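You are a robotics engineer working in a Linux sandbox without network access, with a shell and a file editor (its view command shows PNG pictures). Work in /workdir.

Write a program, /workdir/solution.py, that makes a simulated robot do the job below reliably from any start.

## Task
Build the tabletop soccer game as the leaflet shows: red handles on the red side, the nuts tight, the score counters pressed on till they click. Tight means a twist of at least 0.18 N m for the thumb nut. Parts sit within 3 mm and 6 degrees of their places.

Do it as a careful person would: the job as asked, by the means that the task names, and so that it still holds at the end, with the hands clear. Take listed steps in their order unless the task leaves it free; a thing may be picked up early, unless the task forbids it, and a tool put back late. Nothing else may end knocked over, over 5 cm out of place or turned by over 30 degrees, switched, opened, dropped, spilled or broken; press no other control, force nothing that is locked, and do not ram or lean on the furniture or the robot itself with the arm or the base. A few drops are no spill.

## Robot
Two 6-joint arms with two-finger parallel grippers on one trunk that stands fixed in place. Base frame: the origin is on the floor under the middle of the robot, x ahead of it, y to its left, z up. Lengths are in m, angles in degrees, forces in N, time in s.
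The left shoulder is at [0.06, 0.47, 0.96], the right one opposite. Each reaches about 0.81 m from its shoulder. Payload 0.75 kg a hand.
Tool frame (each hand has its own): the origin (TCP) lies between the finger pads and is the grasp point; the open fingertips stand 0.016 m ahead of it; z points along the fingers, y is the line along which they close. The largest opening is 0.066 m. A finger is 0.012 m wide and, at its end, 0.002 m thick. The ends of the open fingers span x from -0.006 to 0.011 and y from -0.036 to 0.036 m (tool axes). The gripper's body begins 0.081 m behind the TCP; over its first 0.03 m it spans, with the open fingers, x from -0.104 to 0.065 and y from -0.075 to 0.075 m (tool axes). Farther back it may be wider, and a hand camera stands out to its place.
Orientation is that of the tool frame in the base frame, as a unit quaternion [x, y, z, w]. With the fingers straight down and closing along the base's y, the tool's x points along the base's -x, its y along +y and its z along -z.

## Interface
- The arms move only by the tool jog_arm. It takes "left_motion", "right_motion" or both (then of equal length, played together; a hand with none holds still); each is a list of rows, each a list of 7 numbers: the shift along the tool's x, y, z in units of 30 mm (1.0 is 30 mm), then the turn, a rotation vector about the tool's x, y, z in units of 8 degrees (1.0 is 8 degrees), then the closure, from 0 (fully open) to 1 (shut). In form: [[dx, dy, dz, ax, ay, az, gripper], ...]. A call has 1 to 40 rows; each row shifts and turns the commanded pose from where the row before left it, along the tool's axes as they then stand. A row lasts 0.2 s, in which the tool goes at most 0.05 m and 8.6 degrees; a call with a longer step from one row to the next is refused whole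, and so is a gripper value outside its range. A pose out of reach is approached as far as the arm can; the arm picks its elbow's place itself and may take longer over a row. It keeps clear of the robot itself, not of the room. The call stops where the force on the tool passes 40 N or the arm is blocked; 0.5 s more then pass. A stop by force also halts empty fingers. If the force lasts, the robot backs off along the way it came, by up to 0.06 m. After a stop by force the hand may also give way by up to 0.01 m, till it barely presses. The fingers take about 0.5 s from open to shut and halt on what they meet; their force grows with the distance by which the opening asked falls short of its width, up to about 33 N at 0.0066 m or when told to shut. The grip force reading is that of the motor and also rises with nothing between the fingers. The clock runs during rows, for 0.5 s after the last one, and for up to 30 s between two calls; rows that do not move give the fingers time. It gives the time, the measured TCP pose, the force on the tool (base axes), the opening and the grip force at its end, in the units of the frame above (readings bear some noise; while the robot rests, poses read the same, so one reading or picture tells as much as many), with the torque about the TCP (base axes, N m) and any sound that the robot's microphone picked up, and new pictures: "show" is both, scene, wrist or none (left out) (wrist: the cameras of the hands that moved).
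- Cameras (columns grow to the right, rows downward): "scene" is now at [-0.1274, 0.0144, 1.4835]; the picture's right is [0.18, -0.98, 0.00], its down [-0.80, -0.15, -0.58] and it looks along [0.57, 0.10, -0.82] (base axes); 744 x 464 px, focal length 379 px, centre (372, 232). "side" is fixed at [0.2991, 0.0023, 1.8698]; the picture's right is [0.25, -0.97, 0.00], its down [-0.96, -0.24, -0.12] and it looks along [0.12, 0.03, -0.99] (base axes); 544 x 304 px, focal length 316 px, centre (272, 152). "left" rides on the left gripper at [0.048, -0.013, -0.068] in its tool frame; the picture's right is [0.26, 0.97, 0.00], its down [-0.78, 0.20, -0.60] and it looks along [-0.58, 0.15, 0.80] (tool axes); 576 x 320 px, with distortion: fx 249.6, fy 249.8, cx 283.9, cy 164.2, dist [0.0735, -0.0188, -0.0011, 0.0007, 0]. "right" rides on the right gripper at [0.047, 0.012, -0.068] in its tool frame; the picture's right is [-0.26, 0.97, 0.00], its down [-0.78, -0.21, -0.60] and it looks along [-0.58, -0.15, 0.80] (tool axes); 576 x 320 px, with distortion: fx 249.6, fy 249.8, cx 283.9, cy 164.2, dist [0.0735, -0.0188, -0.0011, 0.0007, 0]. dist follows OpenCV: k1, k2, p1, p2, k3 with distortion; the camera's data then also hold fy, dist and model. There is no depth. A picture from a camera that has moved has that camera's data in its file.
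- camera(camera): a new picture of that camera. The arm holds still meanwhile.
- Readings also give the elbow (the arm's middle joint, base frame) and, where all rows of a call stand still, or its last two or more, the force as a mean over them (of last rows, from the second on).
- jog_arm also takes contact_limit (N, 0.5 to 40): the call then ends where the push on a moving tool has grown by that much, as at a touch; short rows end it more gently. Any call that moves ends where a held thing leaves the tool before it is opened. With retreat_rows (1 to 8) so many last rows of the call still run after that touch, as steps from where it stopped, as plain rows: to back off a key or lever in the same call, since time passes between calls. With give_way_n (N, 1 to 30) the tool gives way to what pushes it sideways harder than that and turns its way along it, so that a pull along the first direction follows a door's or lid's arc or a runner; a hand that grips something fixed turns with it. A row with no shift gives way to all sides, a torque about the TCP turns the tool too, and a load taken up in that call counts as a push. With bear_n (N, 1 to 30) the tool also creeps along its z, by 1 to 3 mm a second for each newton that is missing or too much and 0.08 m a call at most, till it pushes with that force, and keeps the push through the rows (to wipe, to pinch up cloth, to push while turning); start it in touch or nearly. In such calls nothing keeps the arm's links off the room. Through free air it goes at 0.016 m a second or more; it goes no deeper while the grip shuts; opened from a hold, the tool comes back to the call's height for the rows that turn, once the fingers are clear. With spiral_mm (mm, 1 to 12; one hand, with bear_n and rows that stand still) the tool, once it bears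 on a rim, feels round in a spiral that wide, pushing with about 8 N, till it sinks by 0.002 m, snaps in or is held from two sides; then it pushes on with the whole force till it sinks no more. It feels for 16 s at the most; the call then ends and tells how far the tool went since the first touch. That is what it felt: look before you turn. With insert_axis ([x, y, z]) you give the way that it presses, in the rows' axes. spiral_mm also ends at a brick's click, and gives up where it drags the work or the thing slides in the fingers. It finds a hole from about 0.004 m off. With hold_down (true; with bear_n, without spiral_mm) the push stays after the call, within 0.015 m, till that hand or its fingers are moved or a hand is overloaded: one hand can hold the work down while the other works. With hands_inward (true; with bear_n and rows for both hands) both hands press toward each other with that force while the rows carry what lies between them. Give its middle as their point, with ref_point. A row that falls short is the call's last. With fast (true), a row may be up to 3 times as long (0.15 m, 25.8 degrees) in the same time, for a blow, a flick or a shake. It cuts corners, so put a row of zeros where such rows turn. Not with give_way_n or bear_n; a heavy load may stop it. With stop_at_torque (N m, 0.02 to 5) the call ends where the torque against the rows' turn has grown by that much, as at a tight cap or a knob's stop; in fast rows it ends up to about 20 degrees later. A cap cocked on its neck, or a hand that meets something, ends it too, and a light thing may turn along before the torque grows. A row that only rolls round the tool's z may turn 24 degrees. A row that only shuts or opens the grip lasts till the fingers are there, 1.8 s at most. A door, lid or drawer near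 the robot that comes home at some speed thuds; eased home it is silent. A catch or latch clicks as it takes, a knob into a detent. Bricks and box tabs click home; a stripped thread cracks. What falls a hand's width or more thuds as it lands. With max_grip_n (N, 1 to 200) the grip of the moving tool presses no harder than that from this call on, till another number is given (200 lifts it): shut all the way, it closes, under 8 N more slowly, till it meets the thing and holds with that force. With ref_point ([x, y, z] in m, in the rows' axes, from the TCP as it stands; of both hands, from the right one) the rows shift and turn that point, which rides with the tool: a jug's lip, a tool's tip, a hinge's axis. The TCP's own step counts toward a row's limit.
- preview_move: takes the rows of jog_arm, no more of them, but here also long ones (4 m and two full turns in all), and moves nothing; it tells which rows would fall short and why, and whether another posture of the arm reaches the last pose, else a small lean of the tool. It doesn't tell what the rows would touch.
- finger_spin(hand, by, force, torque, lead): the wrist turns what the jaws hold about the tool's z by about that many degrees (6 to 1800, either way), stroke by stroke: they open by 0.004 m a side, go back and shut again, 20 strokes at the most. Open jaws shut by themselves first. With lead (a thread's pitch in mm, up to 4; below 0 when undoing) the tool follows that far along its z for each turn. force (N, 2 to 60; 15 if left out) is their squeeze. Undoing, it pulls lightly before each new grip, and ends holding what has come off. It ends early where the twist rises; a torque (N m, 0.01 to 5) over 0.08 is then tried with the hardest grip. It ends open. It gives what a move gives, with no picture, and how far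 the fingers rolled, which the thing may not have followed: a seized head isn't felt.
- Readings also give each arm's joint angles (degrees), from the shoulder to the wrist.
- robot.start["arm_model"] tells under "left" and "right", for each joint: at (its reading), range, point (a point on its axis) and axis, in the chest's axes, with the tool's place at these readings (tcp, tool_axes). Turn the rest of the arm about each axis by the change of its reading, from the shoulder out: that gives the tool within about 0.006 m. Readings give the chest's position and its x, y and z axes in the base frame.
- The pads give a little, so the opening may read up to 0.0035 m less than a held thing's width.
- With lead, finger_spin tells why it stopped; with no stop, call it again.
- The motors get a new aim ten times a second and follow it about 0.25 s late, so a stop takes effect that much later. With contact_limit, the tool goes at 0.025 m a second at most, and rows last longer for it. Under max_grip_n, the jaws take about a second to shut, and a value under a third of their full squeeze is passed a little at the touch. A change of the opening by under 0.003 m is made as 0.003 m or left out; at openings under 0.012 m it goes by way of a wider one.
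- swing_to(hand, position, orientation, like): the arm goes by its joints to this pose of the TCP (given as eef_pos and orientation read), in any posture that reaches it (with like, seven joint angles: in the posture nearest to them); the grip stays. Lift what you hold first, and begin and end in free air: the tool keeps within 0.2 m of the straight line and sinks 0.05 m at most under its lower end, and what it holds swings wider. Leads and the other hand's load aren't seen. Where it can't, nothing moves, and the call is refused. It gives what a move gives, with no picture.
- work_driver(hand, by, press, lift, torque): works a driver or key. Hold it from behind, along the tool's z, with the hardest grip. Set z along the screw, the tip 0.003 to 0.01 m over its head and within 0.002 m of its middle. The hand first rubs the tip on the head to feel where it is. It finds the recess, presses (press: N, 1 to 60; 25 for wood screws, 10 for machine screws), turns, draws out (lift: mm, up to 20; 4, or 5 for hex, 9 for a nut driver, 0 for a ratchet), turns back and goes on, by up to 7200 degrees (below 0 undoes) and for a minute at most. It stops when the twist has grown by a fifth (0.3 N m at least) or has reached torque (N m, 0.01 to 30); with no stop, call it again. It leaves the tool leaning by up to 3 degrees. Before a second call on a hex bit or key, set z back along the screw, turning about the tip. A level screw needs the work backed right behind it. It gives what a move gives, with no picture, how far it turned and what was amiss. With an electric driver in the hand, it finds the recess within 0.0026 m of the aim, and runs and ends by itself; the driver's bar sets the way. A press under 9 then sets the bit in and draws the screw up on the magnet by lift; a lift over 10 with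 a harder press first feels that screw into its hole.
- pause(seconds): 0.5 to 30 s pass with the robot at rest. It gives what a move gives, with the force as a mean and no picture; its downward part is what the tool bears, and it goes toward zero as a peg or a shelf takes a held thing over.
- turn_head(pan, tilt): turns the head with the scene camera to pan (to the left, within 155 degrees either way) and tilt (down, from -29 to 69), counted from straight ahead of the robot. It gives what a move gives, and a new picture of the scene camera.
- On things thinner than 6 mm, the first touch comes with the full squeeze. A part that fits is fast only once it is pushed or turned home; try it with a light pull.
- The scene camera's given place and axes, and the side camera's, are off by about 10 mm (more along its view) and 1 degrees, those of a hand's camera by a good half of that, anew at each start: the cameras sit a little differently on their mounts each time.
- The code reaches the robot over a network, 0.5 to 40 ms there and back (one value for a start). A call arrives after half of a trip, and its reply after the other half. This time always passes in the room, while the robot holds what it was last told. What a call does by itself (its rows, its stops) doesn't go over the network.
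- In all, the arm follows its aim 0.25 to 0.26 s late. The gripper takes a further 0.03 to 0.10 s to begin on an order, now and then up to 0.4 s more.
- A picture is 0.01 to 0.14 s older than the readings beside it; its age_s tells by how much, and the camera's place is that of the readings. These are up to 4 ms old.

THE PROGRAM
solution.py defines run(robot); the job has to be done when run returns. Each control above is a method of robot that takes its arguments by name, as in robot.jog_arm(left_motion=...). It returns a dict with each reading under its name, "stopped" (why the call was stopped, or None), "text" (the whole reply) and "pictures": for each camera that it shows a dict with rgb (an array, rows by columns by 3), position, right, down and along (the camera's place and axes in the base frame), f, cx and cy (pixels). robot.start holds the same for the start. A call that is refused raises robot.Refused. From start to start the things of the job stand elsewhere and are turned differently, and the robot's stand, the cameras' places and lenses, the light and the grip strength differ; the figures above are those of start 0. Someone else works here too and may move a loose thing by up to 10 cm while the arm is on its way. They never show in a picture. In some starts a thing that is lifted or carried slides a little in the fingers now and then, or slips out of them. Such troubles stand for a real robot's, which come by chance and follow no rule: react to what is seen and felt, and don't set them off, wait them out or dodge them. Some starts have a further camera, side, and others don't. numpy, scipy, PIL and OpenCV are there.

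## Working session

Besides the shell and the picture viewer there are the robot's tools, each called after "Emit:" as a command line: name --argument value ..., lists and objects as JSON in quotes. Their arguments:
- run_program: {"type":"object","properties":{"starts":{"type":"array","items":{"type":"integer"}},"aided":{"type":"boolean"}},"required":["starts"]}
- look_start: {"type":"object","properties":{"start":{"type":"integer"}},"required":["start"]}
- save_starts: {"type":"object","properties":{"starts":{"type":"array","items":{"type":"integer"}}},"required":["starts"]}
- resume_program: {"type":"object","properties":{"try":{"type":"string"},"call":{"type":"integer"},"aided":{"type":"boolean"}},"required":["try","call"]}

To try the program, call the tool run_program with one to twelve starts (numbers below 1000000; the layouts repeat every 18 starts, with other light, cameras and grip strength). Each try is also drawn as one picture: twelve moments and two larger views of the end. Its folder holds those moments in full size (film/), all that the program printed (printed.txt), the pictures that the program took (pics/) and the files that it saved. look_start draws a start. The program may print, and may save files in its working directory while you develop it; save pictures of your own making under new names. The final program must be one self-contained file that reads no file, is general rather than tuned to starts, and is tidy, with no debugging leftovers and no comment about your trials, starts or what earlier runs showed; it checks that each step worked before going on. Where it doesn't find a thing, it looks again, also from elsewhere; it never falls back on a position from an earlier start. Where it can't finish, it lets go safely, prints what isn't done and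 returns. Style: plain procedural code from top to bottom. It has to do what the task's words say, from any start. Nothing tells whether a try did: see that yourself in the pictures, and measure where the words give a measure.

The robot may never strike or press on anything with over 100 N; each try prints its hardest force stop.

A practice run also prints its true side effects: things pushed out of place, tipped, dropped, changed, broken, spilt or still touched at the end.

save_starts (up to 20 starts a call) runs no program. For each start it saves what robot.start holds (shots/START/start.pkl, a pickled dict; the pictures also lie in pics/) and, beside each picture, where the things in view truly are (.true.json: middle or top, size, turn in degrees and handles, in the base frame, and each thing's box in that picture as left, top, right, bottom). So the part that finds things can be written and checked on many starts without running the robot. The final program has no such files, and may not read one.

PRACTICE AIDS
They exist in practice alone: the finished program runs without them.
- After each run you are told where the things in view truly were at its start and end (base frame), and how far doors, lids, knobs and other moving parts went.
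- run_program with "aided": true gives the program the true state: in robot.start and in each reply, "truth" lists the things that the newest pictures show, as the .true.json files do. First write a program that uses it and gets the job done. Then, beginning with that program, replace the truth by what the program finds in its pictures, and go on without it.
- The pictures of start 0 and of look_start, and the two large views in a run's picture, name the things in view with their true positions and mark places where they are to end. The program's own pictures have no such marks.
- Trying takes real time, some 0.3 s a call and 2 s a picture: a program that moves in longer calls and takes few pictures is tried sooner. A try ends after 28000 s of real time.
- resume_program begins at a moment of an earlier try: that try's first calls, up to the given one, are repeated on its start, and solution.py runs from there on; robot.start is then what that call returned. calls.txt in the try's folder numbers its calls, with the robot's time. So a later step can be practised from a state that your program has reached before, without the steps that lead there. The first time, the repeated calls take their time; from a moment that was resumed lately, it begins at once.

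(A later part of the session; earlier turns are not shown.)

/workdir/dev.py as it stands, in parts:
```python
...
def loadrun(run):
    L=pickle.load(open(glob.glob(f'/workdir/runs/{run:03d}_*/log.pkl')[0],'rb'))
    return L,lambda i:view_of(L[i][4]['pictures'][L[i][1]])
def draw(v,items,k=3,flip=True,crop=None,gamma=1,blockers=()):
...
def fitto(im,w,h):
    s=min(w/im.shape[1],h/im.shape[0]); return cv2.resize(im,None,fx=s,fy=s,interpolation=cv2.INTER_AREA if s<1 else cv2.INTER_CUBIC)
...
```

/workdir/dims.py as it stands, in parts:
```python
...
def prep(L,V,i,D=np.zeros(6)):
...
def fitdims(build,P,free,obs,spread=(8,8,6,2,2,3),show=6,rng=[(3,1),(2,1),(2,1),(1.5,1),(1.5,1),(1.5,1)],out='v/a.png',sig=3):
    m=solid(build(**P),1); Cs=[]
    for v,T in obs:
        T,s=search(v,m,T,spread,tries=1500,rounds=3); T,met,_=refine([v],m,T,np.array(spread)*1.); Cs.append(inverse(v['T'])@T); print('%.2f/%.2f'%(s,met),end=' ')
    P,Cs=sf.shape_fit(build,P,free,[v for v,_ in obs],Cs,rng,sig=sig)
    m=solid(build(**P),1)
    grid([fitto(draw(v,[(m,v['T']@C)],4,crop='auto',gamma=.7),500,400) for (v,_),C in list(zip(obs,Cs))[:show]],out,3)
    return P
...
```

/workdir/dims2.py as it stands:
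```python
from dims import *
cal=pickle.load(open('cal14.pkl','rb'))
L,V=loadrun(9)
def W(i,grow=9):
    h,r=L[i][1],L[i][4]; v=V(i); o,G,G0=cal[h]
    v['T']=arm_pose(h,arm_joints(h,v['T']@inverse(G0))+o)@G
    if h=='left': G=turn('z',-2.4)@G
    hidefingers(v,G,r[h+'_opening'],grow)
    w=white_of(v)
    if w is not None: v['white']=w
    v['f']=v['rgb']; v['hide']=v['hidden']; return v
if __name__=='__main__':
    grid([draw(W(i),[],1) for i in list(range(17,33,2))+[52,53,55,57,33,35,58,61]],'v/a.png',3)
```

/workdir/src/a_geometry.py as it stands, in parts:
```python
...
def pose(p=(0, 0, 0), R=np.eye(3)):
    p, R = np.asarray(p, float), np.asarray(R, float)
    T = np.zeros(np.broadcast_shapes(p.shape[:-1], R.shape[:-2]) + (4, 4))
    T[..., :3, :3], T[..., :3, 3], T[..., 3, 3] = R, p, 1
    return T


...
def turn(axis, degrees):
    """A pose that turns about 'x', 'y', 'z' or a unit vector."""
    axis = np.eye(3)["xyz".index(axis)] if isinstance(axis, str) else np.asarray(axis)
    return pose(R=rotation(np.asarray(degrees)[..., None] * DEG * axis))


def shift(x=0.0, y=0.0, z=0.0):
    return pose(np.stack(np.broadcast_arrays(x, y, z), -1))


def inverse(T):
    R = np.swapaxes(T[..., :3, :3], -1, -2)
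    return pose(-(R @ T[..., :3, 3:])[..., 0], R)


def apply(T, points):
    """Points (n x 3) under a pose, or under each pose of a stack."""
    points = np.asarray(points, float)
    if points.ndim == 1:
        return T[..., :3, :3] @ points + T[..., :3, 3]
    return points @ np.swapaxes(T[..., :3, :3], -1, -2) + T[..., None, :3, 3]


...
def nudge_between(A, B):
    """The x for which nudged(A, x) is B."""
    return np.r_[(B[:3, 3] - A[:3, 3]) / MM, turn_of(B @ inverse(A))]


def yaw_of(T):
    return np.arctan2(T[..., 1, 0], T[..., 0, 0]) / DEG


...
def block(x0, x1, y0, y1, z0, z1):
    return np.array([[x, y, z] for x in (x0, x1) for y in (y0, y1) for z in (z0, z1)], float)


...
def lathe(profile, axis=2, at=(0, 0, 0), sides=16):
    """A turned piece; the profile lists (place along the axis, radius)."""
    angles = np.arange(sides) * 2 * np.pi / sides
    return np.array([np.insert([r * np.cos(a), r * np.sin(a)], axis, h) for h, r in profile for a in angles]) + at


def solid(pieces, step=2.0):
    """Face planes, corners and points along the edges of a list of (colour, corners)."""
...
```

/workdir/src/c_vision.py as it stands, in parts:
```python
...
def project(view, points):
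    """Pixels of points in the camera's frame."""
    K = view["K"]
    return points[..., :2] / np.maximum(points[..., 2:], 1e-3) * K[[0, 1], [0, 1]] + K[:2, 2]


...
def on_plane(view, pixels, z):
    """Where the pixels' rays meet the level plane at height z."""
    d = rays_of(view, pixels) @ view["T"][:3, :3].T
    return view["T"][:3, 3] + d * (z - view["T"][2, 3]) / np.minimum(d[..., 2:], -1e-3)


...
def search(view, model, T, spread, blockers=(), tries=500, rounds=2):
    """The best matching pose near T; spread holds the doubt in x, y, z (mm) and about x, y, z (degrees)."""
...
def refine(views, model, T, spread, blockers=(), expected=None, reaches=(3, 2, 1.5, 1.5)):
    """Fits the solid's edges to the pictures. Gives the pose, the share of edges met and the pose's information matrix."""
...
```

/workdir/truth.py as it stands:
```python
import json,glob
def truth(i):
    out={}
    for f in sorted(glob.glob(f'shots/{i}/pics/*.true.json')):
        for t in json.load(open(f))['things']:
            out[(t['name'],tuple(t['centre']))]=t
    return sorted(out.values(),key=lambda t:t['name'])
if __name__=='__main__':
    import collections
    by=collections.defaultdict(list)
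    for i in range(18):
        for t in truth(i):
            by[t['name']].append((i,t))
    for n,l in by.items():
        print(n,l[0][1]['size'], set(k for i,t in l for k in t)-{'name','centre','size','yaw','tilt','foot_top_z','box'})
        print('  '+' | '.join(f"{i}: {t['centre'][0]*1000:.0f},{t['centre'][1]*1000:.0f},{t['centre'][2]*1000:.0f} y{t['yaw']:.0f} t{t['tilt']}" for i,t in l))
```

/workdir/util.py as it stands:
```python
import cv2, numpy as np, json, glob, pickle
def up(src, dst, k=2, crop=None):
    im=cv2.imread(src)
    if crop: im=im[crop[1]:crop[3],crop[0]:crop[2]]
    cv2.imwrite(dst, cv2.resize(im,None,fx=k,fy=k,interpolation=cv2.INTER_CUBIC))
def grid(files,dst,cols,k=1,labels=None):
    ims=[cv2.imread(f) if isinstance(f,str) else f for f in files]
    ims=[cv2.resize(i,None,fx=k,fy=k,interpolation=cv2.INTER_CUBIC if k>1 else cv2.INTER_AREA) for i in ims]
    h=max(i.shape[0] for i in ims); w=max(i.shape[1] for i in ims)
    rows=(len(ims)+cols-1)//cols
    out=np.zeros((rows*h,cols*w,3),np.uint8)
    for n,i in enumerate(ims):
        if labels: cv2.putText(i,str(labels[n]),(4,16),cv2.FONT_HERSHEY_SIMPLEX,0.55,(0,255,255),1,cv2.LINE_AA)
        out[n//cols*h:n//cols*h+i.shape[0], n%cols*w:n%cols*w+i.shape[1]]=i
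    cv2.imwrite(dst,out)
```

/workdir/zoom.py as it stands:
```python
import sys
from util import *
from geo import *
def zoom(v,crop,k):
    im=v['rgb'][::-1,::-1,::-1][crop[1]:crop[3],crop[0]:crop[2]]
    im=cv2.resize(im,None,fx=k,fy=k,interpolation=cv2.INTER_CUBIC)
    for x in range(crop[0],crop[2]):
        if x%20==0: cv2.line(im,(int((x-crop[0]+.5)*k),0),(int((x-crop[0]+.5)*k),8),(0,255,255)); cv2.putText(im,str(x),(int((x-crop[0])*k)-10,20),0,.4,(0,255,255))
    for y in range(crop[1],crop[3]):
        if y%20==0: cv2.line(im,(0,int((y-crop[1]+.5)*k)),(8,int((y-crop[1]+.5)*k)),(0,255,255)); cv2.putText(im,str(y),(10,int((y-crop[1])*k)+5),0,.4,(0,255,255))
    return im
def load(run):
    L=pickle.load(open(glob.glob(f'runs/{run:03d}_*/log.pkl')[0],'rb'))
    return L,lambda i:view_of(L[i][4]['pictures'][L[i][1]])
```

View /workdir/v/a.png

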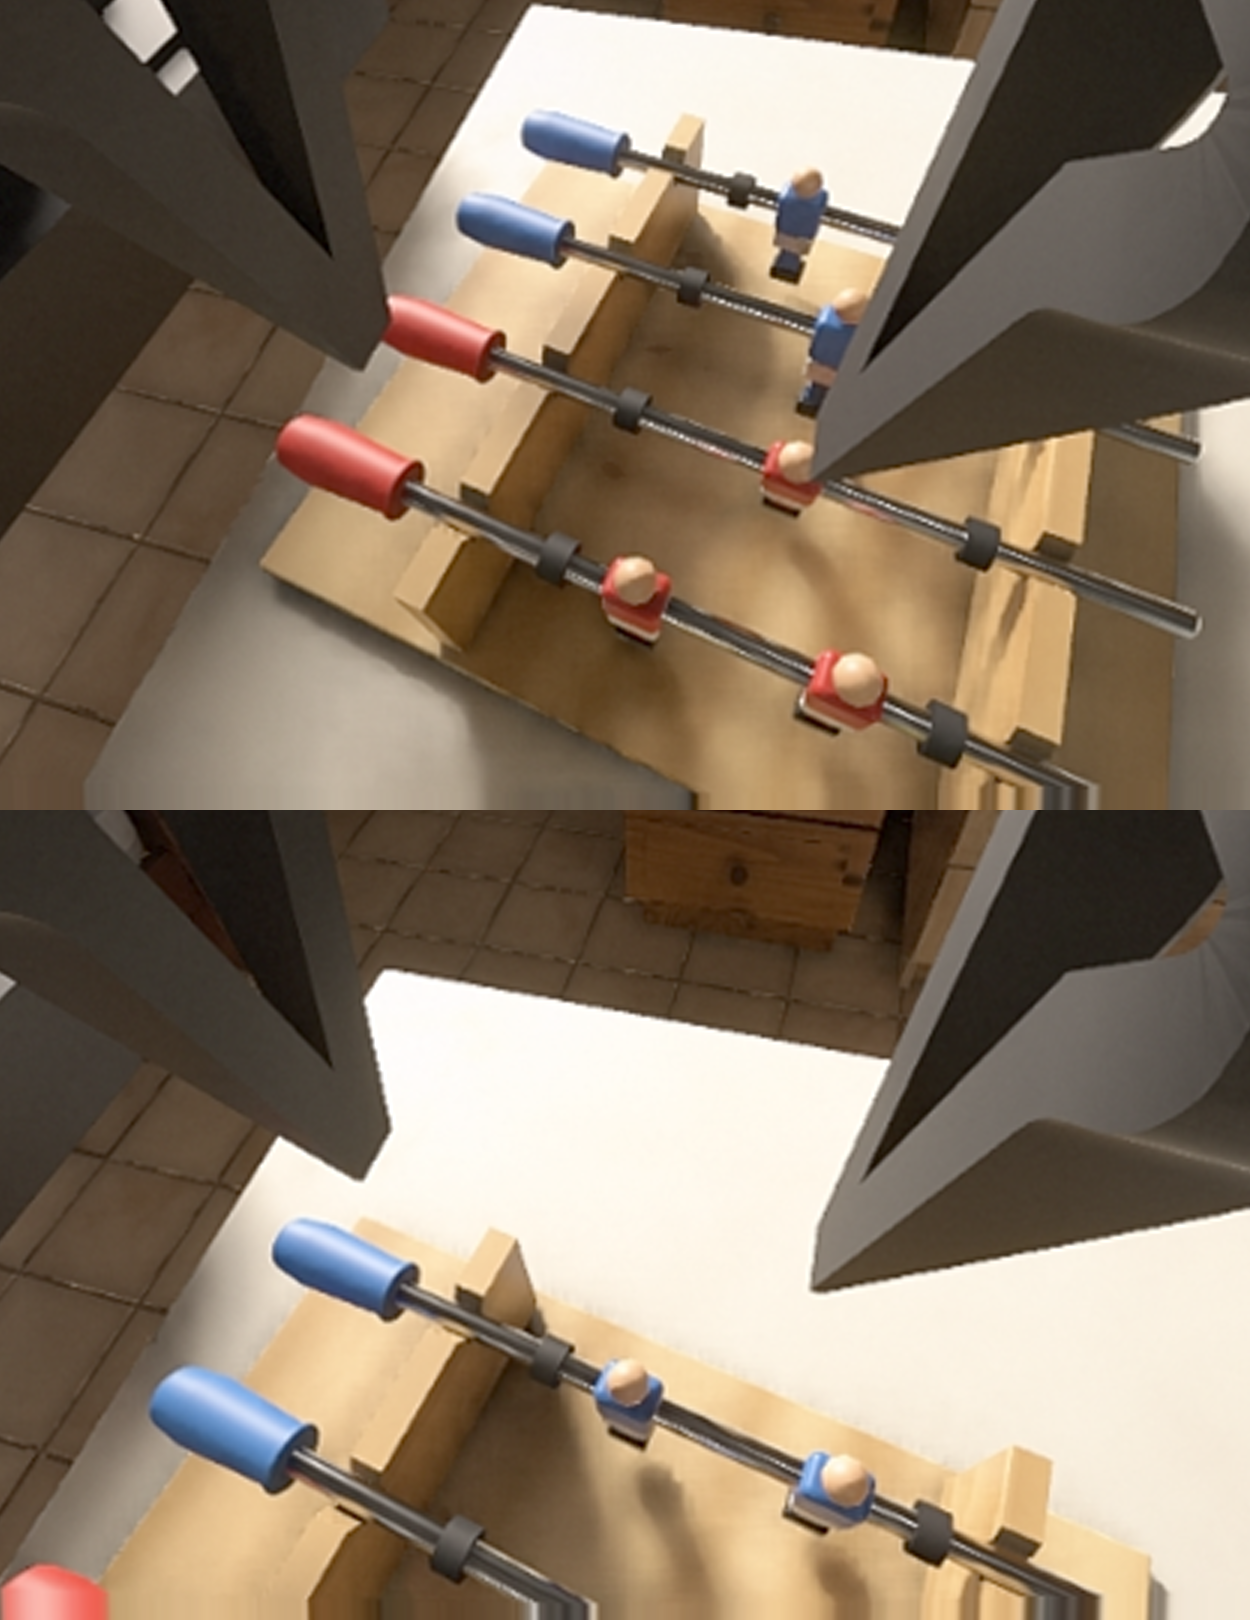

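```bash
cd /workdir && cat > t.py <<'EOF'
from dims2 import *
def P(i,x,y,z=.798):
    v=W(i); u=np.array([576-(x+250)/3-.5,320-(y+150)/3-.5]); return on_plane(v,u,z)*1000
B=pose([.430,.480,.798])@turn('z',-99)
for n,(x,y) in dict(hend=(278,1245),hin=(402,1288),b0=(552,1362),m0=(628,1402),m1=(835,1498),b1=(932,1537)).items():
    print(n,apply(inverse(B),P(29,x,y-810)/1000)*1000)
B=pose([.413,.375,.798])@turn('z',-99)
for n,(x,y) in dict(hin=(490,358),b0=(632,412),m0=(790,478),b1=(978,543),tip=(1195,627),w0=(520,368),w1=(1040,565)).items():
    print(n,apply(inverse(B),P(21,x,y)/1000)*1000)
B=pose([.404,.320,.798])@turn('z',-99)
for n,(x,y) in dict(hend=(285,440),hin=(405,490),b0=(557,558),m0=(635,600),m1=(845,695),b1=(943,732)).items():
    print(n,apply(inverse(B),P(21,x,y)/1000)*1000)
for n,(x,y,z) in dict(w00=(395,598,.804),w01=(422,612,.804),far0=(685,115,.804),far1=(703,120,.804),base0=(260,565,.748),base1=(1185,430,.748),w10=(1060,745,.804),w11=(1010,735,.804)).items():
    print(n,apply(inverse(B),P(21,x,y,z)/1000)*1000)
EOF
python3 t.py
```

```text
hend [   1.38 -136.29    0.  ]
hin [ -2.53 -90.44   0.  ]
b0 [ -1.04 -36.5    0.  ]
m0 [  0.29 -11.31   0.  ]
m1 [ 0.5  49.02  0.  ]
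b1 [-0.77 74.15  0.  ]
hin [  2.   -89.22   0.  ]
b0 [  1.74 -35.55   0.  ]
m0 [ 3.34 18.36  0.  ]
b1 [ 1.03 73.9   0.  ]
tip [  1.17 130.58   0.  ]
w0 [  1.45 -77.65   0.  ]
w1 [ 0.49 90.86  0.  ]
hend [  -0.12 -134.96    0.  ]
hin [ -1.43 -89.05   0.  ]
b0 [ -1.72 -36.05   0.  ]
m0 [ -0.07 -10.41   0.  ]
m1 [-0.28 49.48  0.  ]
b1 [-2.01 74.21  0.  ]
w00 [ 27.62 -70.89   6.  ]
w01 [ 27.72 -61.91   6.  ]
far0 [-189.49  -70.52    6.  ]
far1 [-189.37  -62.31    6.  ]
base0 [  32.26 -145.7   -50.  ]
base1 [-154.46  152.07  -50.  ]
w10 [-9.29 98.89  6.  ]
w11 [-6.6  87.61  6.  ]
```

```bash
cd /workdir && rm -f v/*.png && cat > t.py <<'EOF'
from dims2 import *
def rod(rs,h0,h1,hr,hr2,hr3,b,bw,br,ms,hz,hR,t0,t1,tx,ty,s0,sx,sy,l0,lx,ly,f0,fx,fy,tip,c='red',men=(-1,1)):
    o=[('black',lathe([(-h0-1,rs),(tip,rs)],1,sides=8)),(c,lathe([(-h0,hr),(-h1+12,hr2),(-h1+3,hr3),(-h1,hr3-3)],1))]
    o+=[('black',lathe([(s*b-bw,br),(s*b+bw,br)],1,sides=12)) for s in (1,-1)]
    for m in men:
        y=m*ms
        o+=[(c,block(-tx,tx,y-ty,y+ty,t0,t1)),('other',block(-sx,sx,y-sy,y+sy,s0,t0+1)),(c,block(-lx,lx,y-ly,y+ly,l0-1,s0+1)),('black',block(-fx,fx,y-fy,y+fy,f0,l0)),
            ('other',lathe([(hz+hR*np.sin(a),hR*np.cos(a)) for a in np.radians([-75,-45,-15,15,45,75])],2,(0,y,0),12))]
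    return o
P=dict(rs=4,h0=108,h1=153,hr=9,hr2=10.5,hr3=9,b=55,bw=4,br=6.5,ms=30,hz=14,hR=5.5,t0=-12,t1=8,tx=6,ty=8,s0=-22,sx=5,sy=7,l0=-35,lx=3.5,ly=5,f0=-42,fx=5,fy=6,tip=112)
R=pose([.404,.320,.798])@turn('z',-99)@shift(0,.019)
Bl=pose([.430,.480,.798])@turn('z',-99)@shift(0,.019)
if __name__=='__main__':
    P=fitdims(lambda **k:rod(**k,c='red'),P,list(P),[(W(i),R) for i in range(17,25)],spread=(4,4,3,1,4,1),out='v/a.png',sig=2)
    P=fitdims(lambda **k:rod(**k,c='blue'),P,list(P),[(W(i),Bl) for i in range(25,33)]+[(W(i),Bl) for i in (17,19,21)],spread=(4,4,3,1,4,1),out='v/b.png',sig=2)
EOF
python3 t.py
```

```text
0.58/0.65 0.55/0.68 0.59/0.71 0.60/0.57 0.59/0.71 0.58/0.69 0.59/0.58 0.56/0.65 inliers ['0.60/550', '0.70/623', '0.71/760', '0.67/805', '0.72/718', '0.70/867', '0.66/589', '0.70/559']
rs=4.04(0.03), h0=108.49(0.47), h1=153.93(0.66), hr=9.60(0.09), hr2=10.22(0.12), hr3=8.84(0.23), b=55.05(0.24), bw=4.03(0.05), br=6.97(0.05), ms=30.11(0.13), hz=14.24(0.13), hR=5.92(0.04), t0=-10.35(0.16), t1=9.37(0.15), tx=5.53(0.05), ty=8.09(0.05), s0=-20.76(0.21), sx=5.29(0.08), sy=7.90(0.07), l0=-32.66(0.28), lx=2.65(0.14), ly=4.38(0.11), f0=-42.30(0.33), fx=3.98(0.09), fy=6.61(0.07), tip=110.96(0.52)
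0.57/0.66 0.61/0.69 0.62/0.72 0.60/0.63 0.57/0.77 0.61/0.76 0.62/0.62 0.58/0.70 0.65/0.81 0.00/0.00 0.58/0.81 Traceback (most recent call last):
  File "/workdir/t.py", line 15, in <module>
    P=fitdims(lambda **k:rod(**k,c='blue'),P,list(P),[(W(i),Bl) for i in range(25,33)]+[(W(i),Bl) for i in (17,19,21)],spread=(4,4,3,1,4,1),out='v/b.png',sig=2)
  File "/workdir/dims.py", line 42, in fitdims
    P,Cs=sf.shape_fit(build,P,free,[v for v,_ in obs],Cs,rng,sig=sig)
         ~~~~~~~~~~~~^^^^^^^^^^^^^^^^^^^^^^^^^^^^^^^^^^^^^^^^^^^^^^^^
  File "/workdir/shapefit.py", line 21, in shape_fit
    off,w=find_edges(v,uv,n,R)
          ~~~~~~~~~~^^^^^^^^^^
  File "/workdir/geo.py", line 93, in find_edges
    P=sum(sample(v['f'],uv[:,None]+s[None,:,None]*n[:,None]+a*t[:,None]) for a in (-1,0,1))/3
      ~~~^^^^^^^^^^^^^^^^^^^^^^^^^^^^^^^^^^^^^^^^^^^^^^^^^^^^^^^^^^^^^^^^^^^^^^^^^^^^^^^^^^
  File "/workdir/geo.py", line 93, in <genexpr>
    P=sum(sample(v['f'],uv[:,None]+s[None,:,None]*n[:,None]+a*t[:,None]) for a in (-1,0,1))/3
          ~~~~~~^^^^^^^^^^^^^^^^^^^^^^^^^^^^^^^^^^^^^^^^^^^^^^^^^^^^^^^^
  File "/workdir/geo.py", line 89, in sample
    return cv2.remap(im,uv[...,0],uv[...,1],cv2.INTER_LINEAR,borderMode=cv2.BORDER_REPLICATE)
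           ~~~~~~~~~^^^^^^^^^^^^^^^^^^^^^^^^^^^^^^^^^^^^^^^^^^^^^^^^^^^^^^^^^^^^^^^^^^^^^^^^^
cv2.error: OpenCV(4.12.0) /io/opencv/modules/imgproc/src/imgwarp.cpp:1703: error: (-215:Assertion failed) !_map1.empty() in function 'remap'
```

View /workdir/v/a.png

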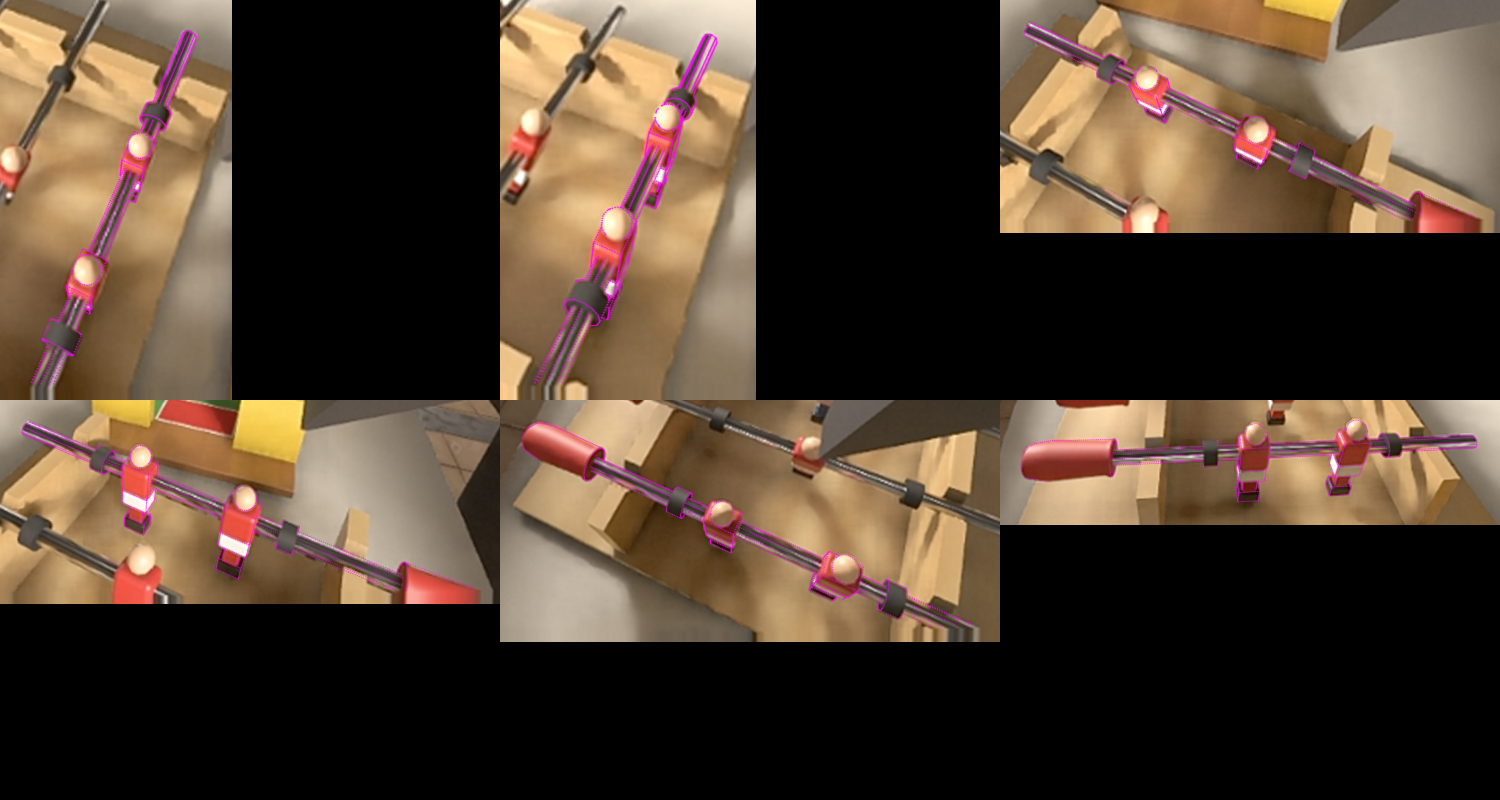

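```bash
cd /workdir && rm -f v/*.png
cat f1.py | head -60; cat > t.py <<'EOF'
from dims2 import *
ims=[draw(W(i),[],2,gamma=.6)[200:,200:1000] for i in (55,57)]
L4,V4=loadrun(4)
ims+=[draw(V4(i),[],2,gamma=.6)[200:,200:1000] for i in (22,24)]
grid(ims,'v/a.png',2)
print([(i,l[0],l[1]) for i,l in enumerate(L4)])
EOF
python3 t.py
```

```text
from zoom import *
import probe_lib as pl
from scipy.optimize import least_squares
L,V=load(6)
data=[]
for i in [37,38,39,40,41,46,47,48,49,50]:
    h=L[i][1]; r=L[i][4]; v=V(i); G=inv(pl.read(r,h))@v['T']
    g=cv2.GaussianBlur(v['f'].mean(2),(0,0),.5)
    m=(cv2.resize(g,None,fx=4,fy=4,interpolation=cv2.INTER_CUBIC)<(105 if h=='right' else 165)).astype(np.uint8)
    c=np.vstack([x[:,0] for x in cv2.findContours(m,cv2.RETR_LIST,cv2.CHAIN_APPROX_NONE)[0] if len(x)>900])[::3]
    c=(c+.5)/4-.5; print(i,len(c),end=' ')
    data.append((h,r[h+'_opening'],G,v,c))
names=dict(x0=-6,x1=6,t0=2,X0=-8,X1=17,T=10,Yi=1,y0=0)
def wedge(P,w,s):
    v=[[P['x0'],P['y0'],16],[P['x1'],P['y0'],16],[P['x0'],P['t0'],16],[P['x1'],P['t0'],16],[P['X0'],P['Yi'],-20],[P['X1'],P['Yi'],-20],[P['X0'],P['T'],-20],[P['X1'],P['T'],-20]]
    return (np.array(v,float)/1000+[0,w/2,0])*[1,s,1]
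def sdist(poly,p):
    H=cv2.convexHull(poly.astype(np.float32),returnPoints=False).ravel(); a=poly[H]; b=np.roll(a,-1,0)
    n=np.c_[b[:,1]-a[:,1],a[:,0]-b[:,0]]; n/=np.linalg.norm(n,axis=1)[:,None]
    n*=-np.sign(((poly.mean(0)-a)*n).sum(1))[:,None]
    return ((p[:,None]-a)*n).sum(2).max(1)
def polys(x,d):
    P=dict(zip(names,x[12:])); h,w,G,v,c=d
    y=x[:6] if h=='right' else x[6:12]
    G0=[q[2] for q in data if q[0]==h][0]
    C=inv(pose(G0[:3,3]+y[:3]/1000,cv2.Rodrigues(np.radians(y[3:]))[0]@G0[:3,:3]))
    return [proj(v['K'],app(C,wedge(P,w,s))) for s in (1,-1)]
x=np.r_[np.zeros(12),list(names.values())]
# coarse: tips
tp={0:[(364.7,103.3),(194.7,144)],2:[(318.7,114.7),(233,135)],5:[(373.3,146),(221.3,108.7)],7:[(338.7,138),(261.3,118.7)]}
def f0(y):
    z=np.r_[y[:3],0,0,0,y[3:],0,0,0,x[12:]]
    return np.concatenate([polys(z,data[j])[k][1]-t[k] for j,t in tp.items() for k in (0,1)])
y=least_squares(f0,np.zeros(6),loss='soft_l1').x; print(y,np.abs(f0(y)).round(1))
x[:3]=y[:3];x[6:9]=y[3:]
for thr in (12,8,4,2,1.5,1,1):
    sel=[]
    for d in data:
        ps=polys(x,d); o=[]
        for k,p in enumerate(ps):
            c=d[4]; o.append(c[(np.abs(sdist(p,c))<thr)&(np.linalg.norm(c-p[1],axis=1)<(85 if thr<5 else 45))&(sdist(ps[1-k],c)>3)])
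        sel.append(o)
    def f(x): return np.concatenate([sdist(p,c) for d,o in zip(data,sel) for p,c in zip(polys(x,d),o)]+[x[3:6]*8,x[9:12]*8,x[:3]*.1,x[6:9]*.1,[(x[12]+x[13])*10]])
    x=least_squares(lambda x:np.r_[np.arcsinh(f(x)[:-13]*2)/2,f(x)[-13:]],x).x
    print(x[:12],dict(zip(names,x[12:].round(2).tolist())),f(x).std(),len(f(x)))
ims=[]
for k in (0,2,5,7):
    d=data[k]; im=cv2.resize(d[3]['rgb'][:,:,::-1],None,fx=3,fy=3,interpolation=cv2.INTER_CUBIC)
    im=(255*(im/255)**.6).astype(np.uint8)
    for p in polys(x,d):
        p=((p+.5)*3-.5).round().astype(int)
        for a,b in [(0,1),(2,3),(0,2),(1,3),(0,4),(1,5),(2,6),(3,7),(4,5),(5,7),(6,7),(4,6)]: cv2.line(im,tuple(p[a]),tuple(p[b]),(255,0,255),1,cv2.LINE_AA)
    ims.append(im[250:750,450:1250].copy())
grid(ims,'v/a.png',2)
[(0, 'go', 'left'), (1, 'go', 'right'), (2, 'go', 'right'), (3, 'go', 'right'), (4, 'go', 'right'), (5, 'go', 'right'), (6, 'go', 'right'), (7, 'go', 'right'), (8, 'go', 'right'), (9, 'go', 'right'), (10, 'go', 'right'), (11, 'go', 'right'), (12, 'go', 'right'), (13, 'go', 'right'), (14, 'go', 'right'), (15, 'go', 'right'), (16, 'go', 'right'), (17, 'go', 'right'), (18, 'go', 'right'), (19, 'go', 'right'), (20, 'go', 'right'), (21, 'go', 'right'), (22, 'go', 'right'), (23, 'go', 'right'), (24, 'go', 'right'), (25, 'go', 'right'), (26, 'go', 'right'), (27, 'go', 'left'), (28, 'go', 'left'), (29, 'go', 'left'), (30, 'go', 'left'), (31, 'go', 'left'), (32, 'go', 'left'), (33, 'go', 'left'), (34, 'go', 'left'), (35, 'go', 'left'), (36, 'head', 'left')]
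```

View /workdir/v/a.png

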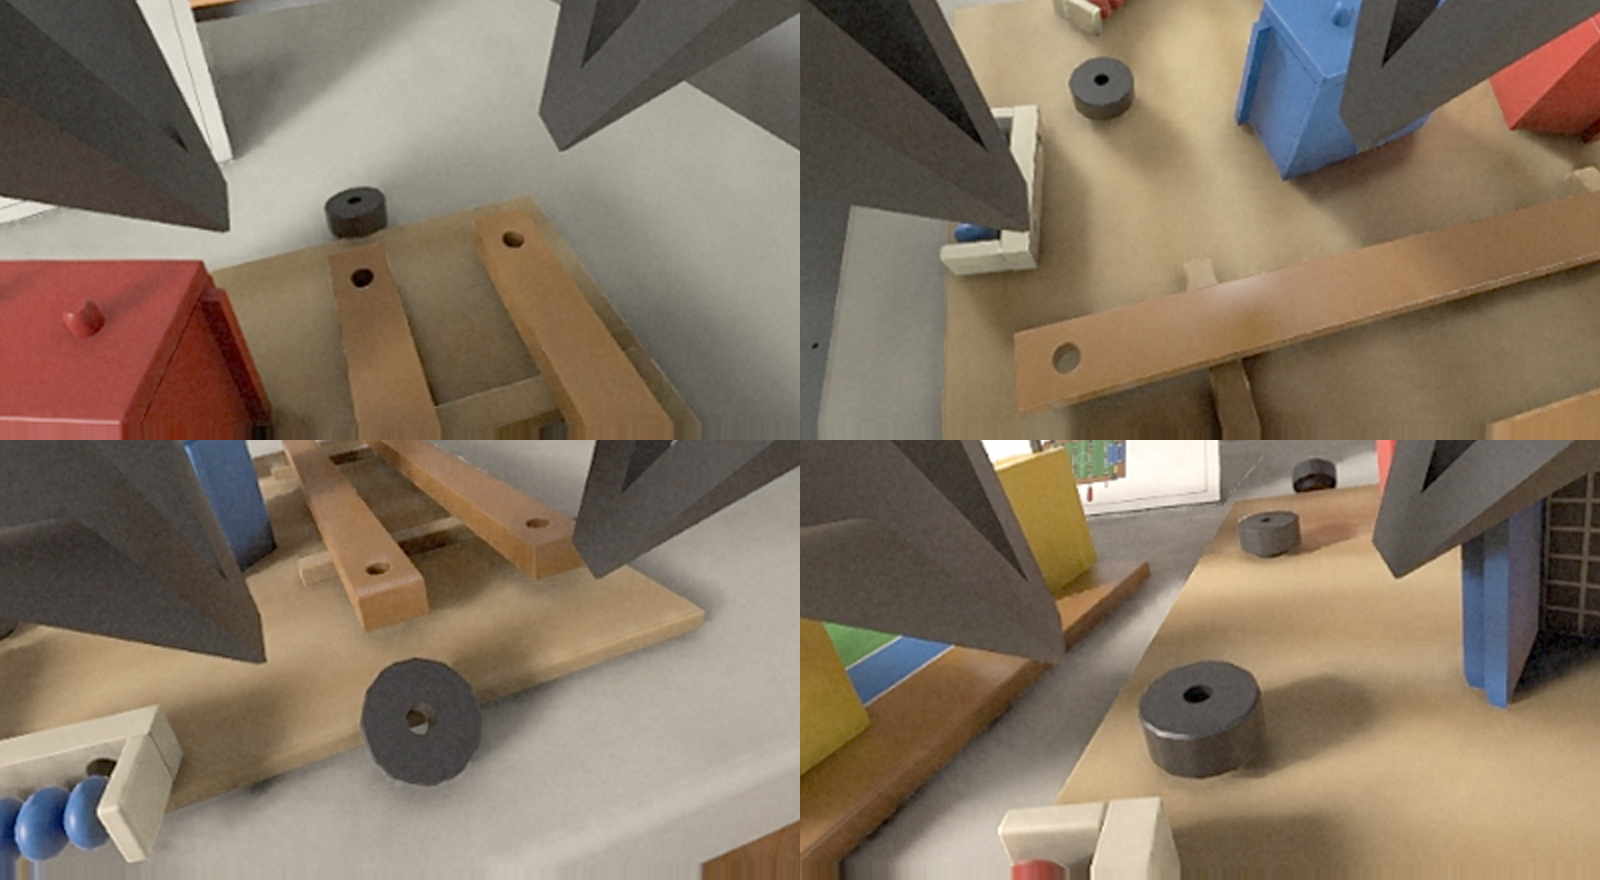

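```bash
cd /workdir && rm -f v/*.png && cat > t.py <<'EOF'
from dims2 import *
def rail2(w,h,hx,hr,l):
    return [('brown',block(-l,l,-w,w,0,h))]+[('other',lathe([(-.05,hr),(h+.05,hr)],at=(s*hx,0,0),sides=12)) for s in (1,-1)]
P=dict(w=10,h=12,hx=125,hr=3.5,l=139)
fitdims(rail2,P,['w','hr','l'],[(W(i),pose([.435,-.298,.756])) for i in (52,53,54,55,56,57)],spread=(3,3,2,1,1,1),out='v/a.png')
L4,V4=loadrun(4); D=np.r_[-15.5,0,5,.6,1.5,-3.35]
W4={i:prep(L4,V4,i,D) for i in range(10,27)}
obs=[]
for i,v in W4.items():
    for T in (pose([.482,-.202,.748]),pose([.603,-.204,.748])):
        p=apply(inverse(v['T']),T[:3,3]); uv=project(v,p)
        if p[2]<.2 and 30<uv[0]<540 and 30<uv[1]<290 and not v['hidden'][int(uv[1]),int(uv[0])]: obs.append((v,T)); print(i,p)
P=dict(r=13.5,z0=4,rb=7,rh=3)
fitdims(nut,P,['z0','rb','rh'],obs,spread=(8,8,5,2,2,5),out='v/b.png')
a=cv2.imread('v/a.png'); b=cv2.imread('v/b.png')
grid([fitto(a,1000,500),fitto(b,1000,500)],'v/c.png',1)
EOF
python3 t.py
```

```text
0.64/0.91 0.64/0.89 0.71/0.89 0.73/0.88 0.68/0.94 0.62/0.91 inliers ['0.85/188', '0.87/381', '0.88/409', '0.82/85', '0.88/280', '0.86/402']
w=9.92(0.04), hr=3.87(0.06), l=138.86(0.16)
21 [-0.01 -0.06  0.18]
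22 [ 0.15 -0.05  0.2 ]
23 [-0.01 -0.06  0.13]
23 [-0.03  0.03  0.2 ]
24 [-0.01 -0.05  0.11]
0.69/0.86 0.47/0.40 0.74/0.78 0.75/0.88 0.77/0.81 inliers ['0.86/92', '0.31/67', '0.82/78', '0.83/89', '0.86/92']
z0=4.03(0.12), rb=9.14(0.27), rh=3.38(0.05)
```

View /workdir/v/c.png

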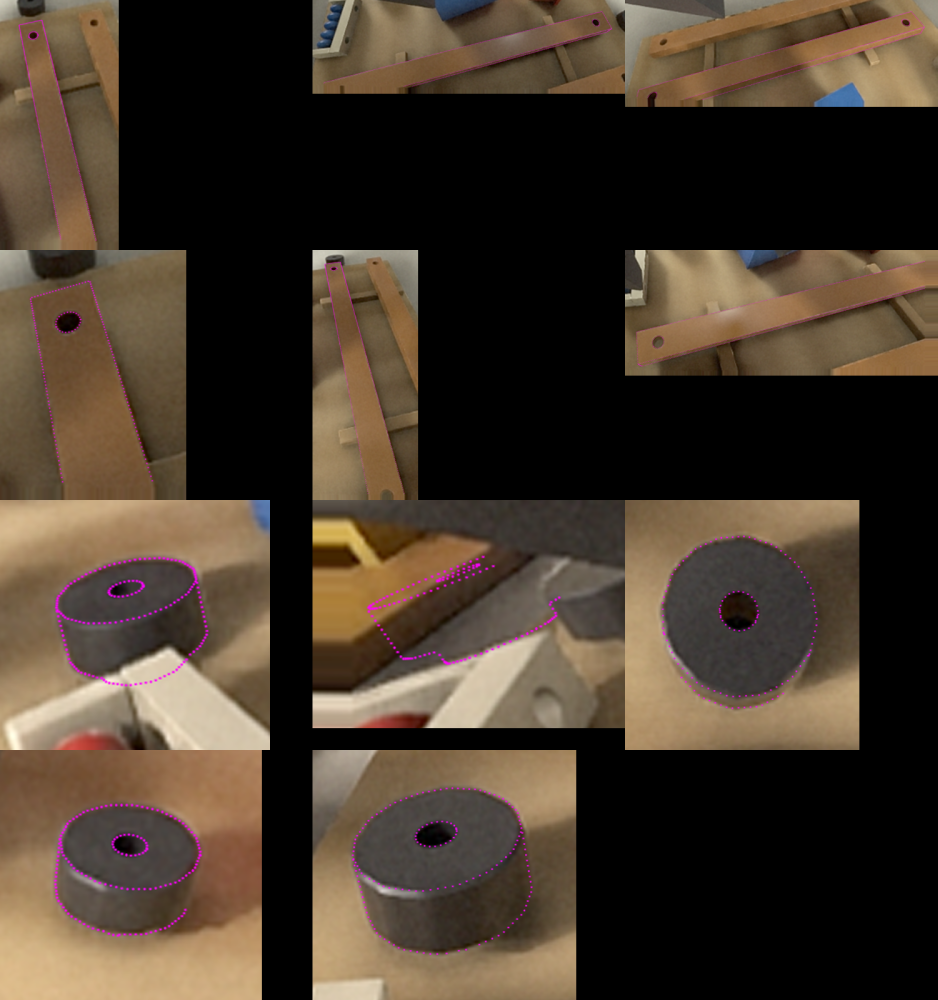

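```bash
cd /workdir && rm -f v/*.png
cat > t.py <<'EOF'
from dims2 import *
def fing(x0,x1,t0,X0,X1,T,Yi,y0,zt,w=33):
    o=[]
    for s in (1,-1):
        v=np.array([[x0,y0,zt],[x1,y0,zt],[x0,t0,zt],[x1,t0,zt],[X0,Yi,-20],[X1,Yi,-20],[X0,T,-20],[X1,T,-20]],float)
        o.append(('black',(v+[0,w,0])*[1,s,1]))
    return o
P=dict(x0=-5,x1=5,t0=1.5,X0=-17.4,X1=12.5,T=17.3,Yi=3.45,y0=0,zt=16)
ims=[]
for h,ids in (('left',range(3,17)),('right',range(38,52))):
    v=V(ids[0]); st=np.array([V(i)['rgb'] for i in ids]); v['rgb']=st.mean(0)
    o,G,G0=cal[h]; v['T']=G
    m=solid(fing(**P),1)
    T,s=search(v,m,np.eye(4),(4,4,4,.3,.3,2)); print(h,s,nudge_between(np.eye(4),T))
    T,met,H=refine([v],m,T,np.array([4,4,4,.2,.2,2]),expected=np.eye(4)); print(met,nudge_between(np.eye(4),T),np.sqrt(np.diag(np.linalg.inv(H))))
    ims.append(draw(v,[(m,T)],4,gamma=.6,crop=(140,100,440,240)))
grid(ims,'v/a.png',1)
EOF
python3 t.py
```

```text
left 0.6182375980337015 [ 2.35  0.33  0.16 -0.13  0.42  2.59]
0.5093023255813953 [ 2.05  0.51  1.37 -0.02  0.18  2.62] [0.08 0.08 0.18 0.17 0.16 0.14]
right 0.679155197255009 [ 3.07  0.1  -0.78 -0.05  0.17 -0.25]
0.5325581395348837 [ 2.86  0.07  0.35  0.03  0.23 -0.11] [0.07 0.07 0.16 0.16 0.14 0.13]
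```

View /workdir/v/a.png

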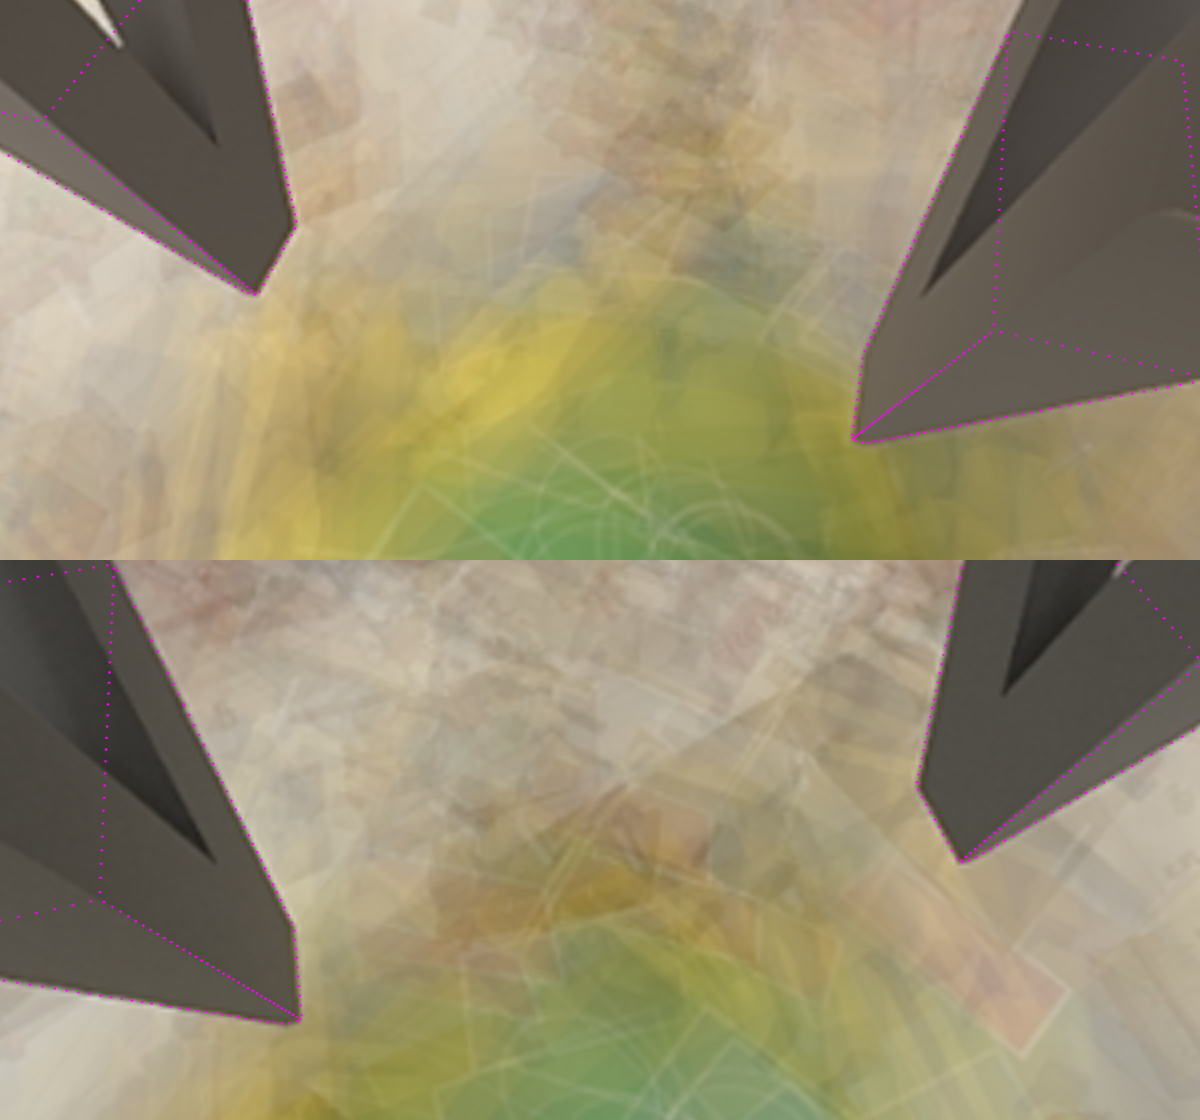

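```bash
cd /workdir && rm -f v/*.png
cat > t.py <<'EOF'
from dev import *
from truth import truth
board={0:(535,-250),2:(485,-250),12:(485,-280),17:(535,-250)}
for i in range(18):
    T=truth(i); b=[t for t in T if 'board' in t['name']]
    c=np.array(b[0]['centre'][:2]) if b else np.array(board[i])/1000; yw=b[0]['yaw']+90 if b else 0
    front=round((c[0]-.035)/.05)*.05+.035-.2
    pts=[apply(shift(*c)@turn('z',yw),[[x,.13,0] for x in np.linspace(-.165,.165,20)])]
    k=[t for t in T if t['name']=='red keeper rod'][0]
    pts.append(apply(shift(*k['centre'][:2])@turn('z',k['yaw']),[[.088,y,0] for y in np.linspace(-.15,.15,20)]))
    for t in T:
        if 'nut' in t['name']: pts.append(apply(shift(*t['centre'][:2]),lathe([(0,.014)])))
        if 'rod' in t['name']: pts.append(apply(shift(*t['centre'][:2])@turn('z',t['yaw']),[[x,y,0] for x in (-.03,.03) for y in np.linspace(-.13,.13,20)]))
    pts=np.vstack(pts); B0=[t for t in T if 'box' in t['name']][0]
    out=[]
    for over in (0.006,-.015):
      for yr in (0,40):
        X,Y,A=np.meshgrid(np.arange(.28,.56,.004),np.arange(-.05,.3,.004),90+np.arange(-yr,yr+1,4)); B=shift(X.ravel(),Y.ravel(),0)@turn('z',A.ravel())
        st=apply(B,[[x,y,0] for x in (-.125,.125) for y in (-.081,.081)])
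        ok=st[...,0].min(1)>=front+over
        B,st=B[ok],st[ok]
        d=np.hypot(st[...,0]-.06,.47-np.abs(st[...,1])).max(1)
        q=np.abs(apply(inverse(B),pts)[...,:2])-[.167,.087]
        d[q.max(2).min(1)<.006]=9
        j=d.argmin(); out.append('%.3f (%.3f %.3f %4.0f)'%(d[j],*B[j,:2,3],yaw_of(B[j])))
    st=apply(shift(*B0['centre'][:2])@turn('z',B0['yaw']),[[x,y,0] for x in (-.125,.125) for y in (-.081,.081)])
    print(i,'front %.3f'%front,'now %.3f'%np.hypot(st[...,0]-.06,.47-np.abs(st[...,1])).max(),*out)
EOF
python3 t.py
```

```text
0 front 0.335 now 0.732 0.600 (0.424 0.058   90) 0.595 (0.456 0.074   74) 0.586 (0.404 0.058   90) 0.581 (0.440 0.082   70)
1 front 0.285 now 0.629 0.527 (0.372 0.006   90) 0.527 (0.372 0.006   90) 0.512 (0.352 0.006   90) 0.512 (0.352 0.006   90)
2 front 0.285 now 0.685 0.577 (0.372 0.078   90) 0.558 (0.408 0.070   74) 0.564 (0.352 0.078   90) 0.544 (0.392 0.078   70)
3 front 0.285 now 0.683 0.532 (0.372 0.014   90) 0.532 (0.372 0.014   90) 0.518 (0.352 0.014   90) 0.516 (0.360 0.018   86)
4 front 0.285 now 0.678 0.530 (0.372 0.010   90) 0.530 (0.372 0.010   90) 0.515 (0.352 0.010   90) 0.515 (0.352 0.010   90)
5 front 0.235 now 0.653 0.554 (0.324 0.162   90) 0.548 (0.384 0.126   54) 0.541 (0.304 0.162   90) 0.531 (0.360 0.122   54)
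6 front 0.285 now 0.641 0.542 (0.372 0.222   90) 0.542 (0.372 0.222   90) 0.528 (0.352 0.222   90) 0.528 (0.352 0.222   90)
7 front 0.235 now 0.675 0.532 (0.324 0.190   90) 0.532 (0.324 0.190   90) 0.516 (0.304 0.194   90) 0.516 (0.304 0.194   90)
8 front 0.285 now 0.714 0.530 (0.372 0.010   90) 0.530 (0.372 0.010   90) 0.515 (0.352 0.010   90) 0.515 (0.352 0.010   90)
9 front 0.335 now 0.701 0.629 (0.424 0.150   90) 0.617 (0.476 0.130   58) 0.615 (0.404 0.150   90) 0.601 (0.452 0.122   62)
10 front 0.335 now 0.668 0.567 (0.424 0.006   90) 0.567 (0.424 0.006   90) 0.551 (0.404 0.006   90) 0.551 (0.404 0.006   90)
11 front 0.285 now 0.690 0.530 (0.372 0.010   90) 0.530 (0.372 0.010   90) 0.515 (0.352 0.010   90) 0.515 (0.352 0.010   90)
12 front 0.285 now 0.728 0.540 (0.372 0.026   90) 0.540 (0.372 0.026   90) 0.526 (0.352 0.026   90) 0.523 (0.368 0.034   82)
13 front 0.335 now 0.710 0.598 (0.424 0.054   90) 0.595 (0.440 0.062   82) 0.583 (0.404 0.054   90) 0.581 (0.436 0.074   74)
14 front 0.235 now 0.631 0.527 (0.324 0.054   90) 0.520 (0.360 0.074   70) 0.515 (0.304 0.054   90) 0.507 (0.340 0.074   70)
15 front 0.285 now 0.702 0.532 (0.372 0.014   90) 0.532 (0.372 0.014   90) 0.518 (0.352 0.014   90) 0.515 (0.360 0.014   86)
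16 front 0.235 now 0.654 0.513 (0.324 0.034   90) 0.508 (0.348 0.046   78) 0.496 (0.304 0.030   90) 0.493 (0.328 0.042   78)
17 front 0.335 now 0.712 0.598 (0.424 0.054   90) 0.595 (0.440 0.062   82) 0.583 (0.404 0.054   90) 0.581 (0.436 0.074   74)
```

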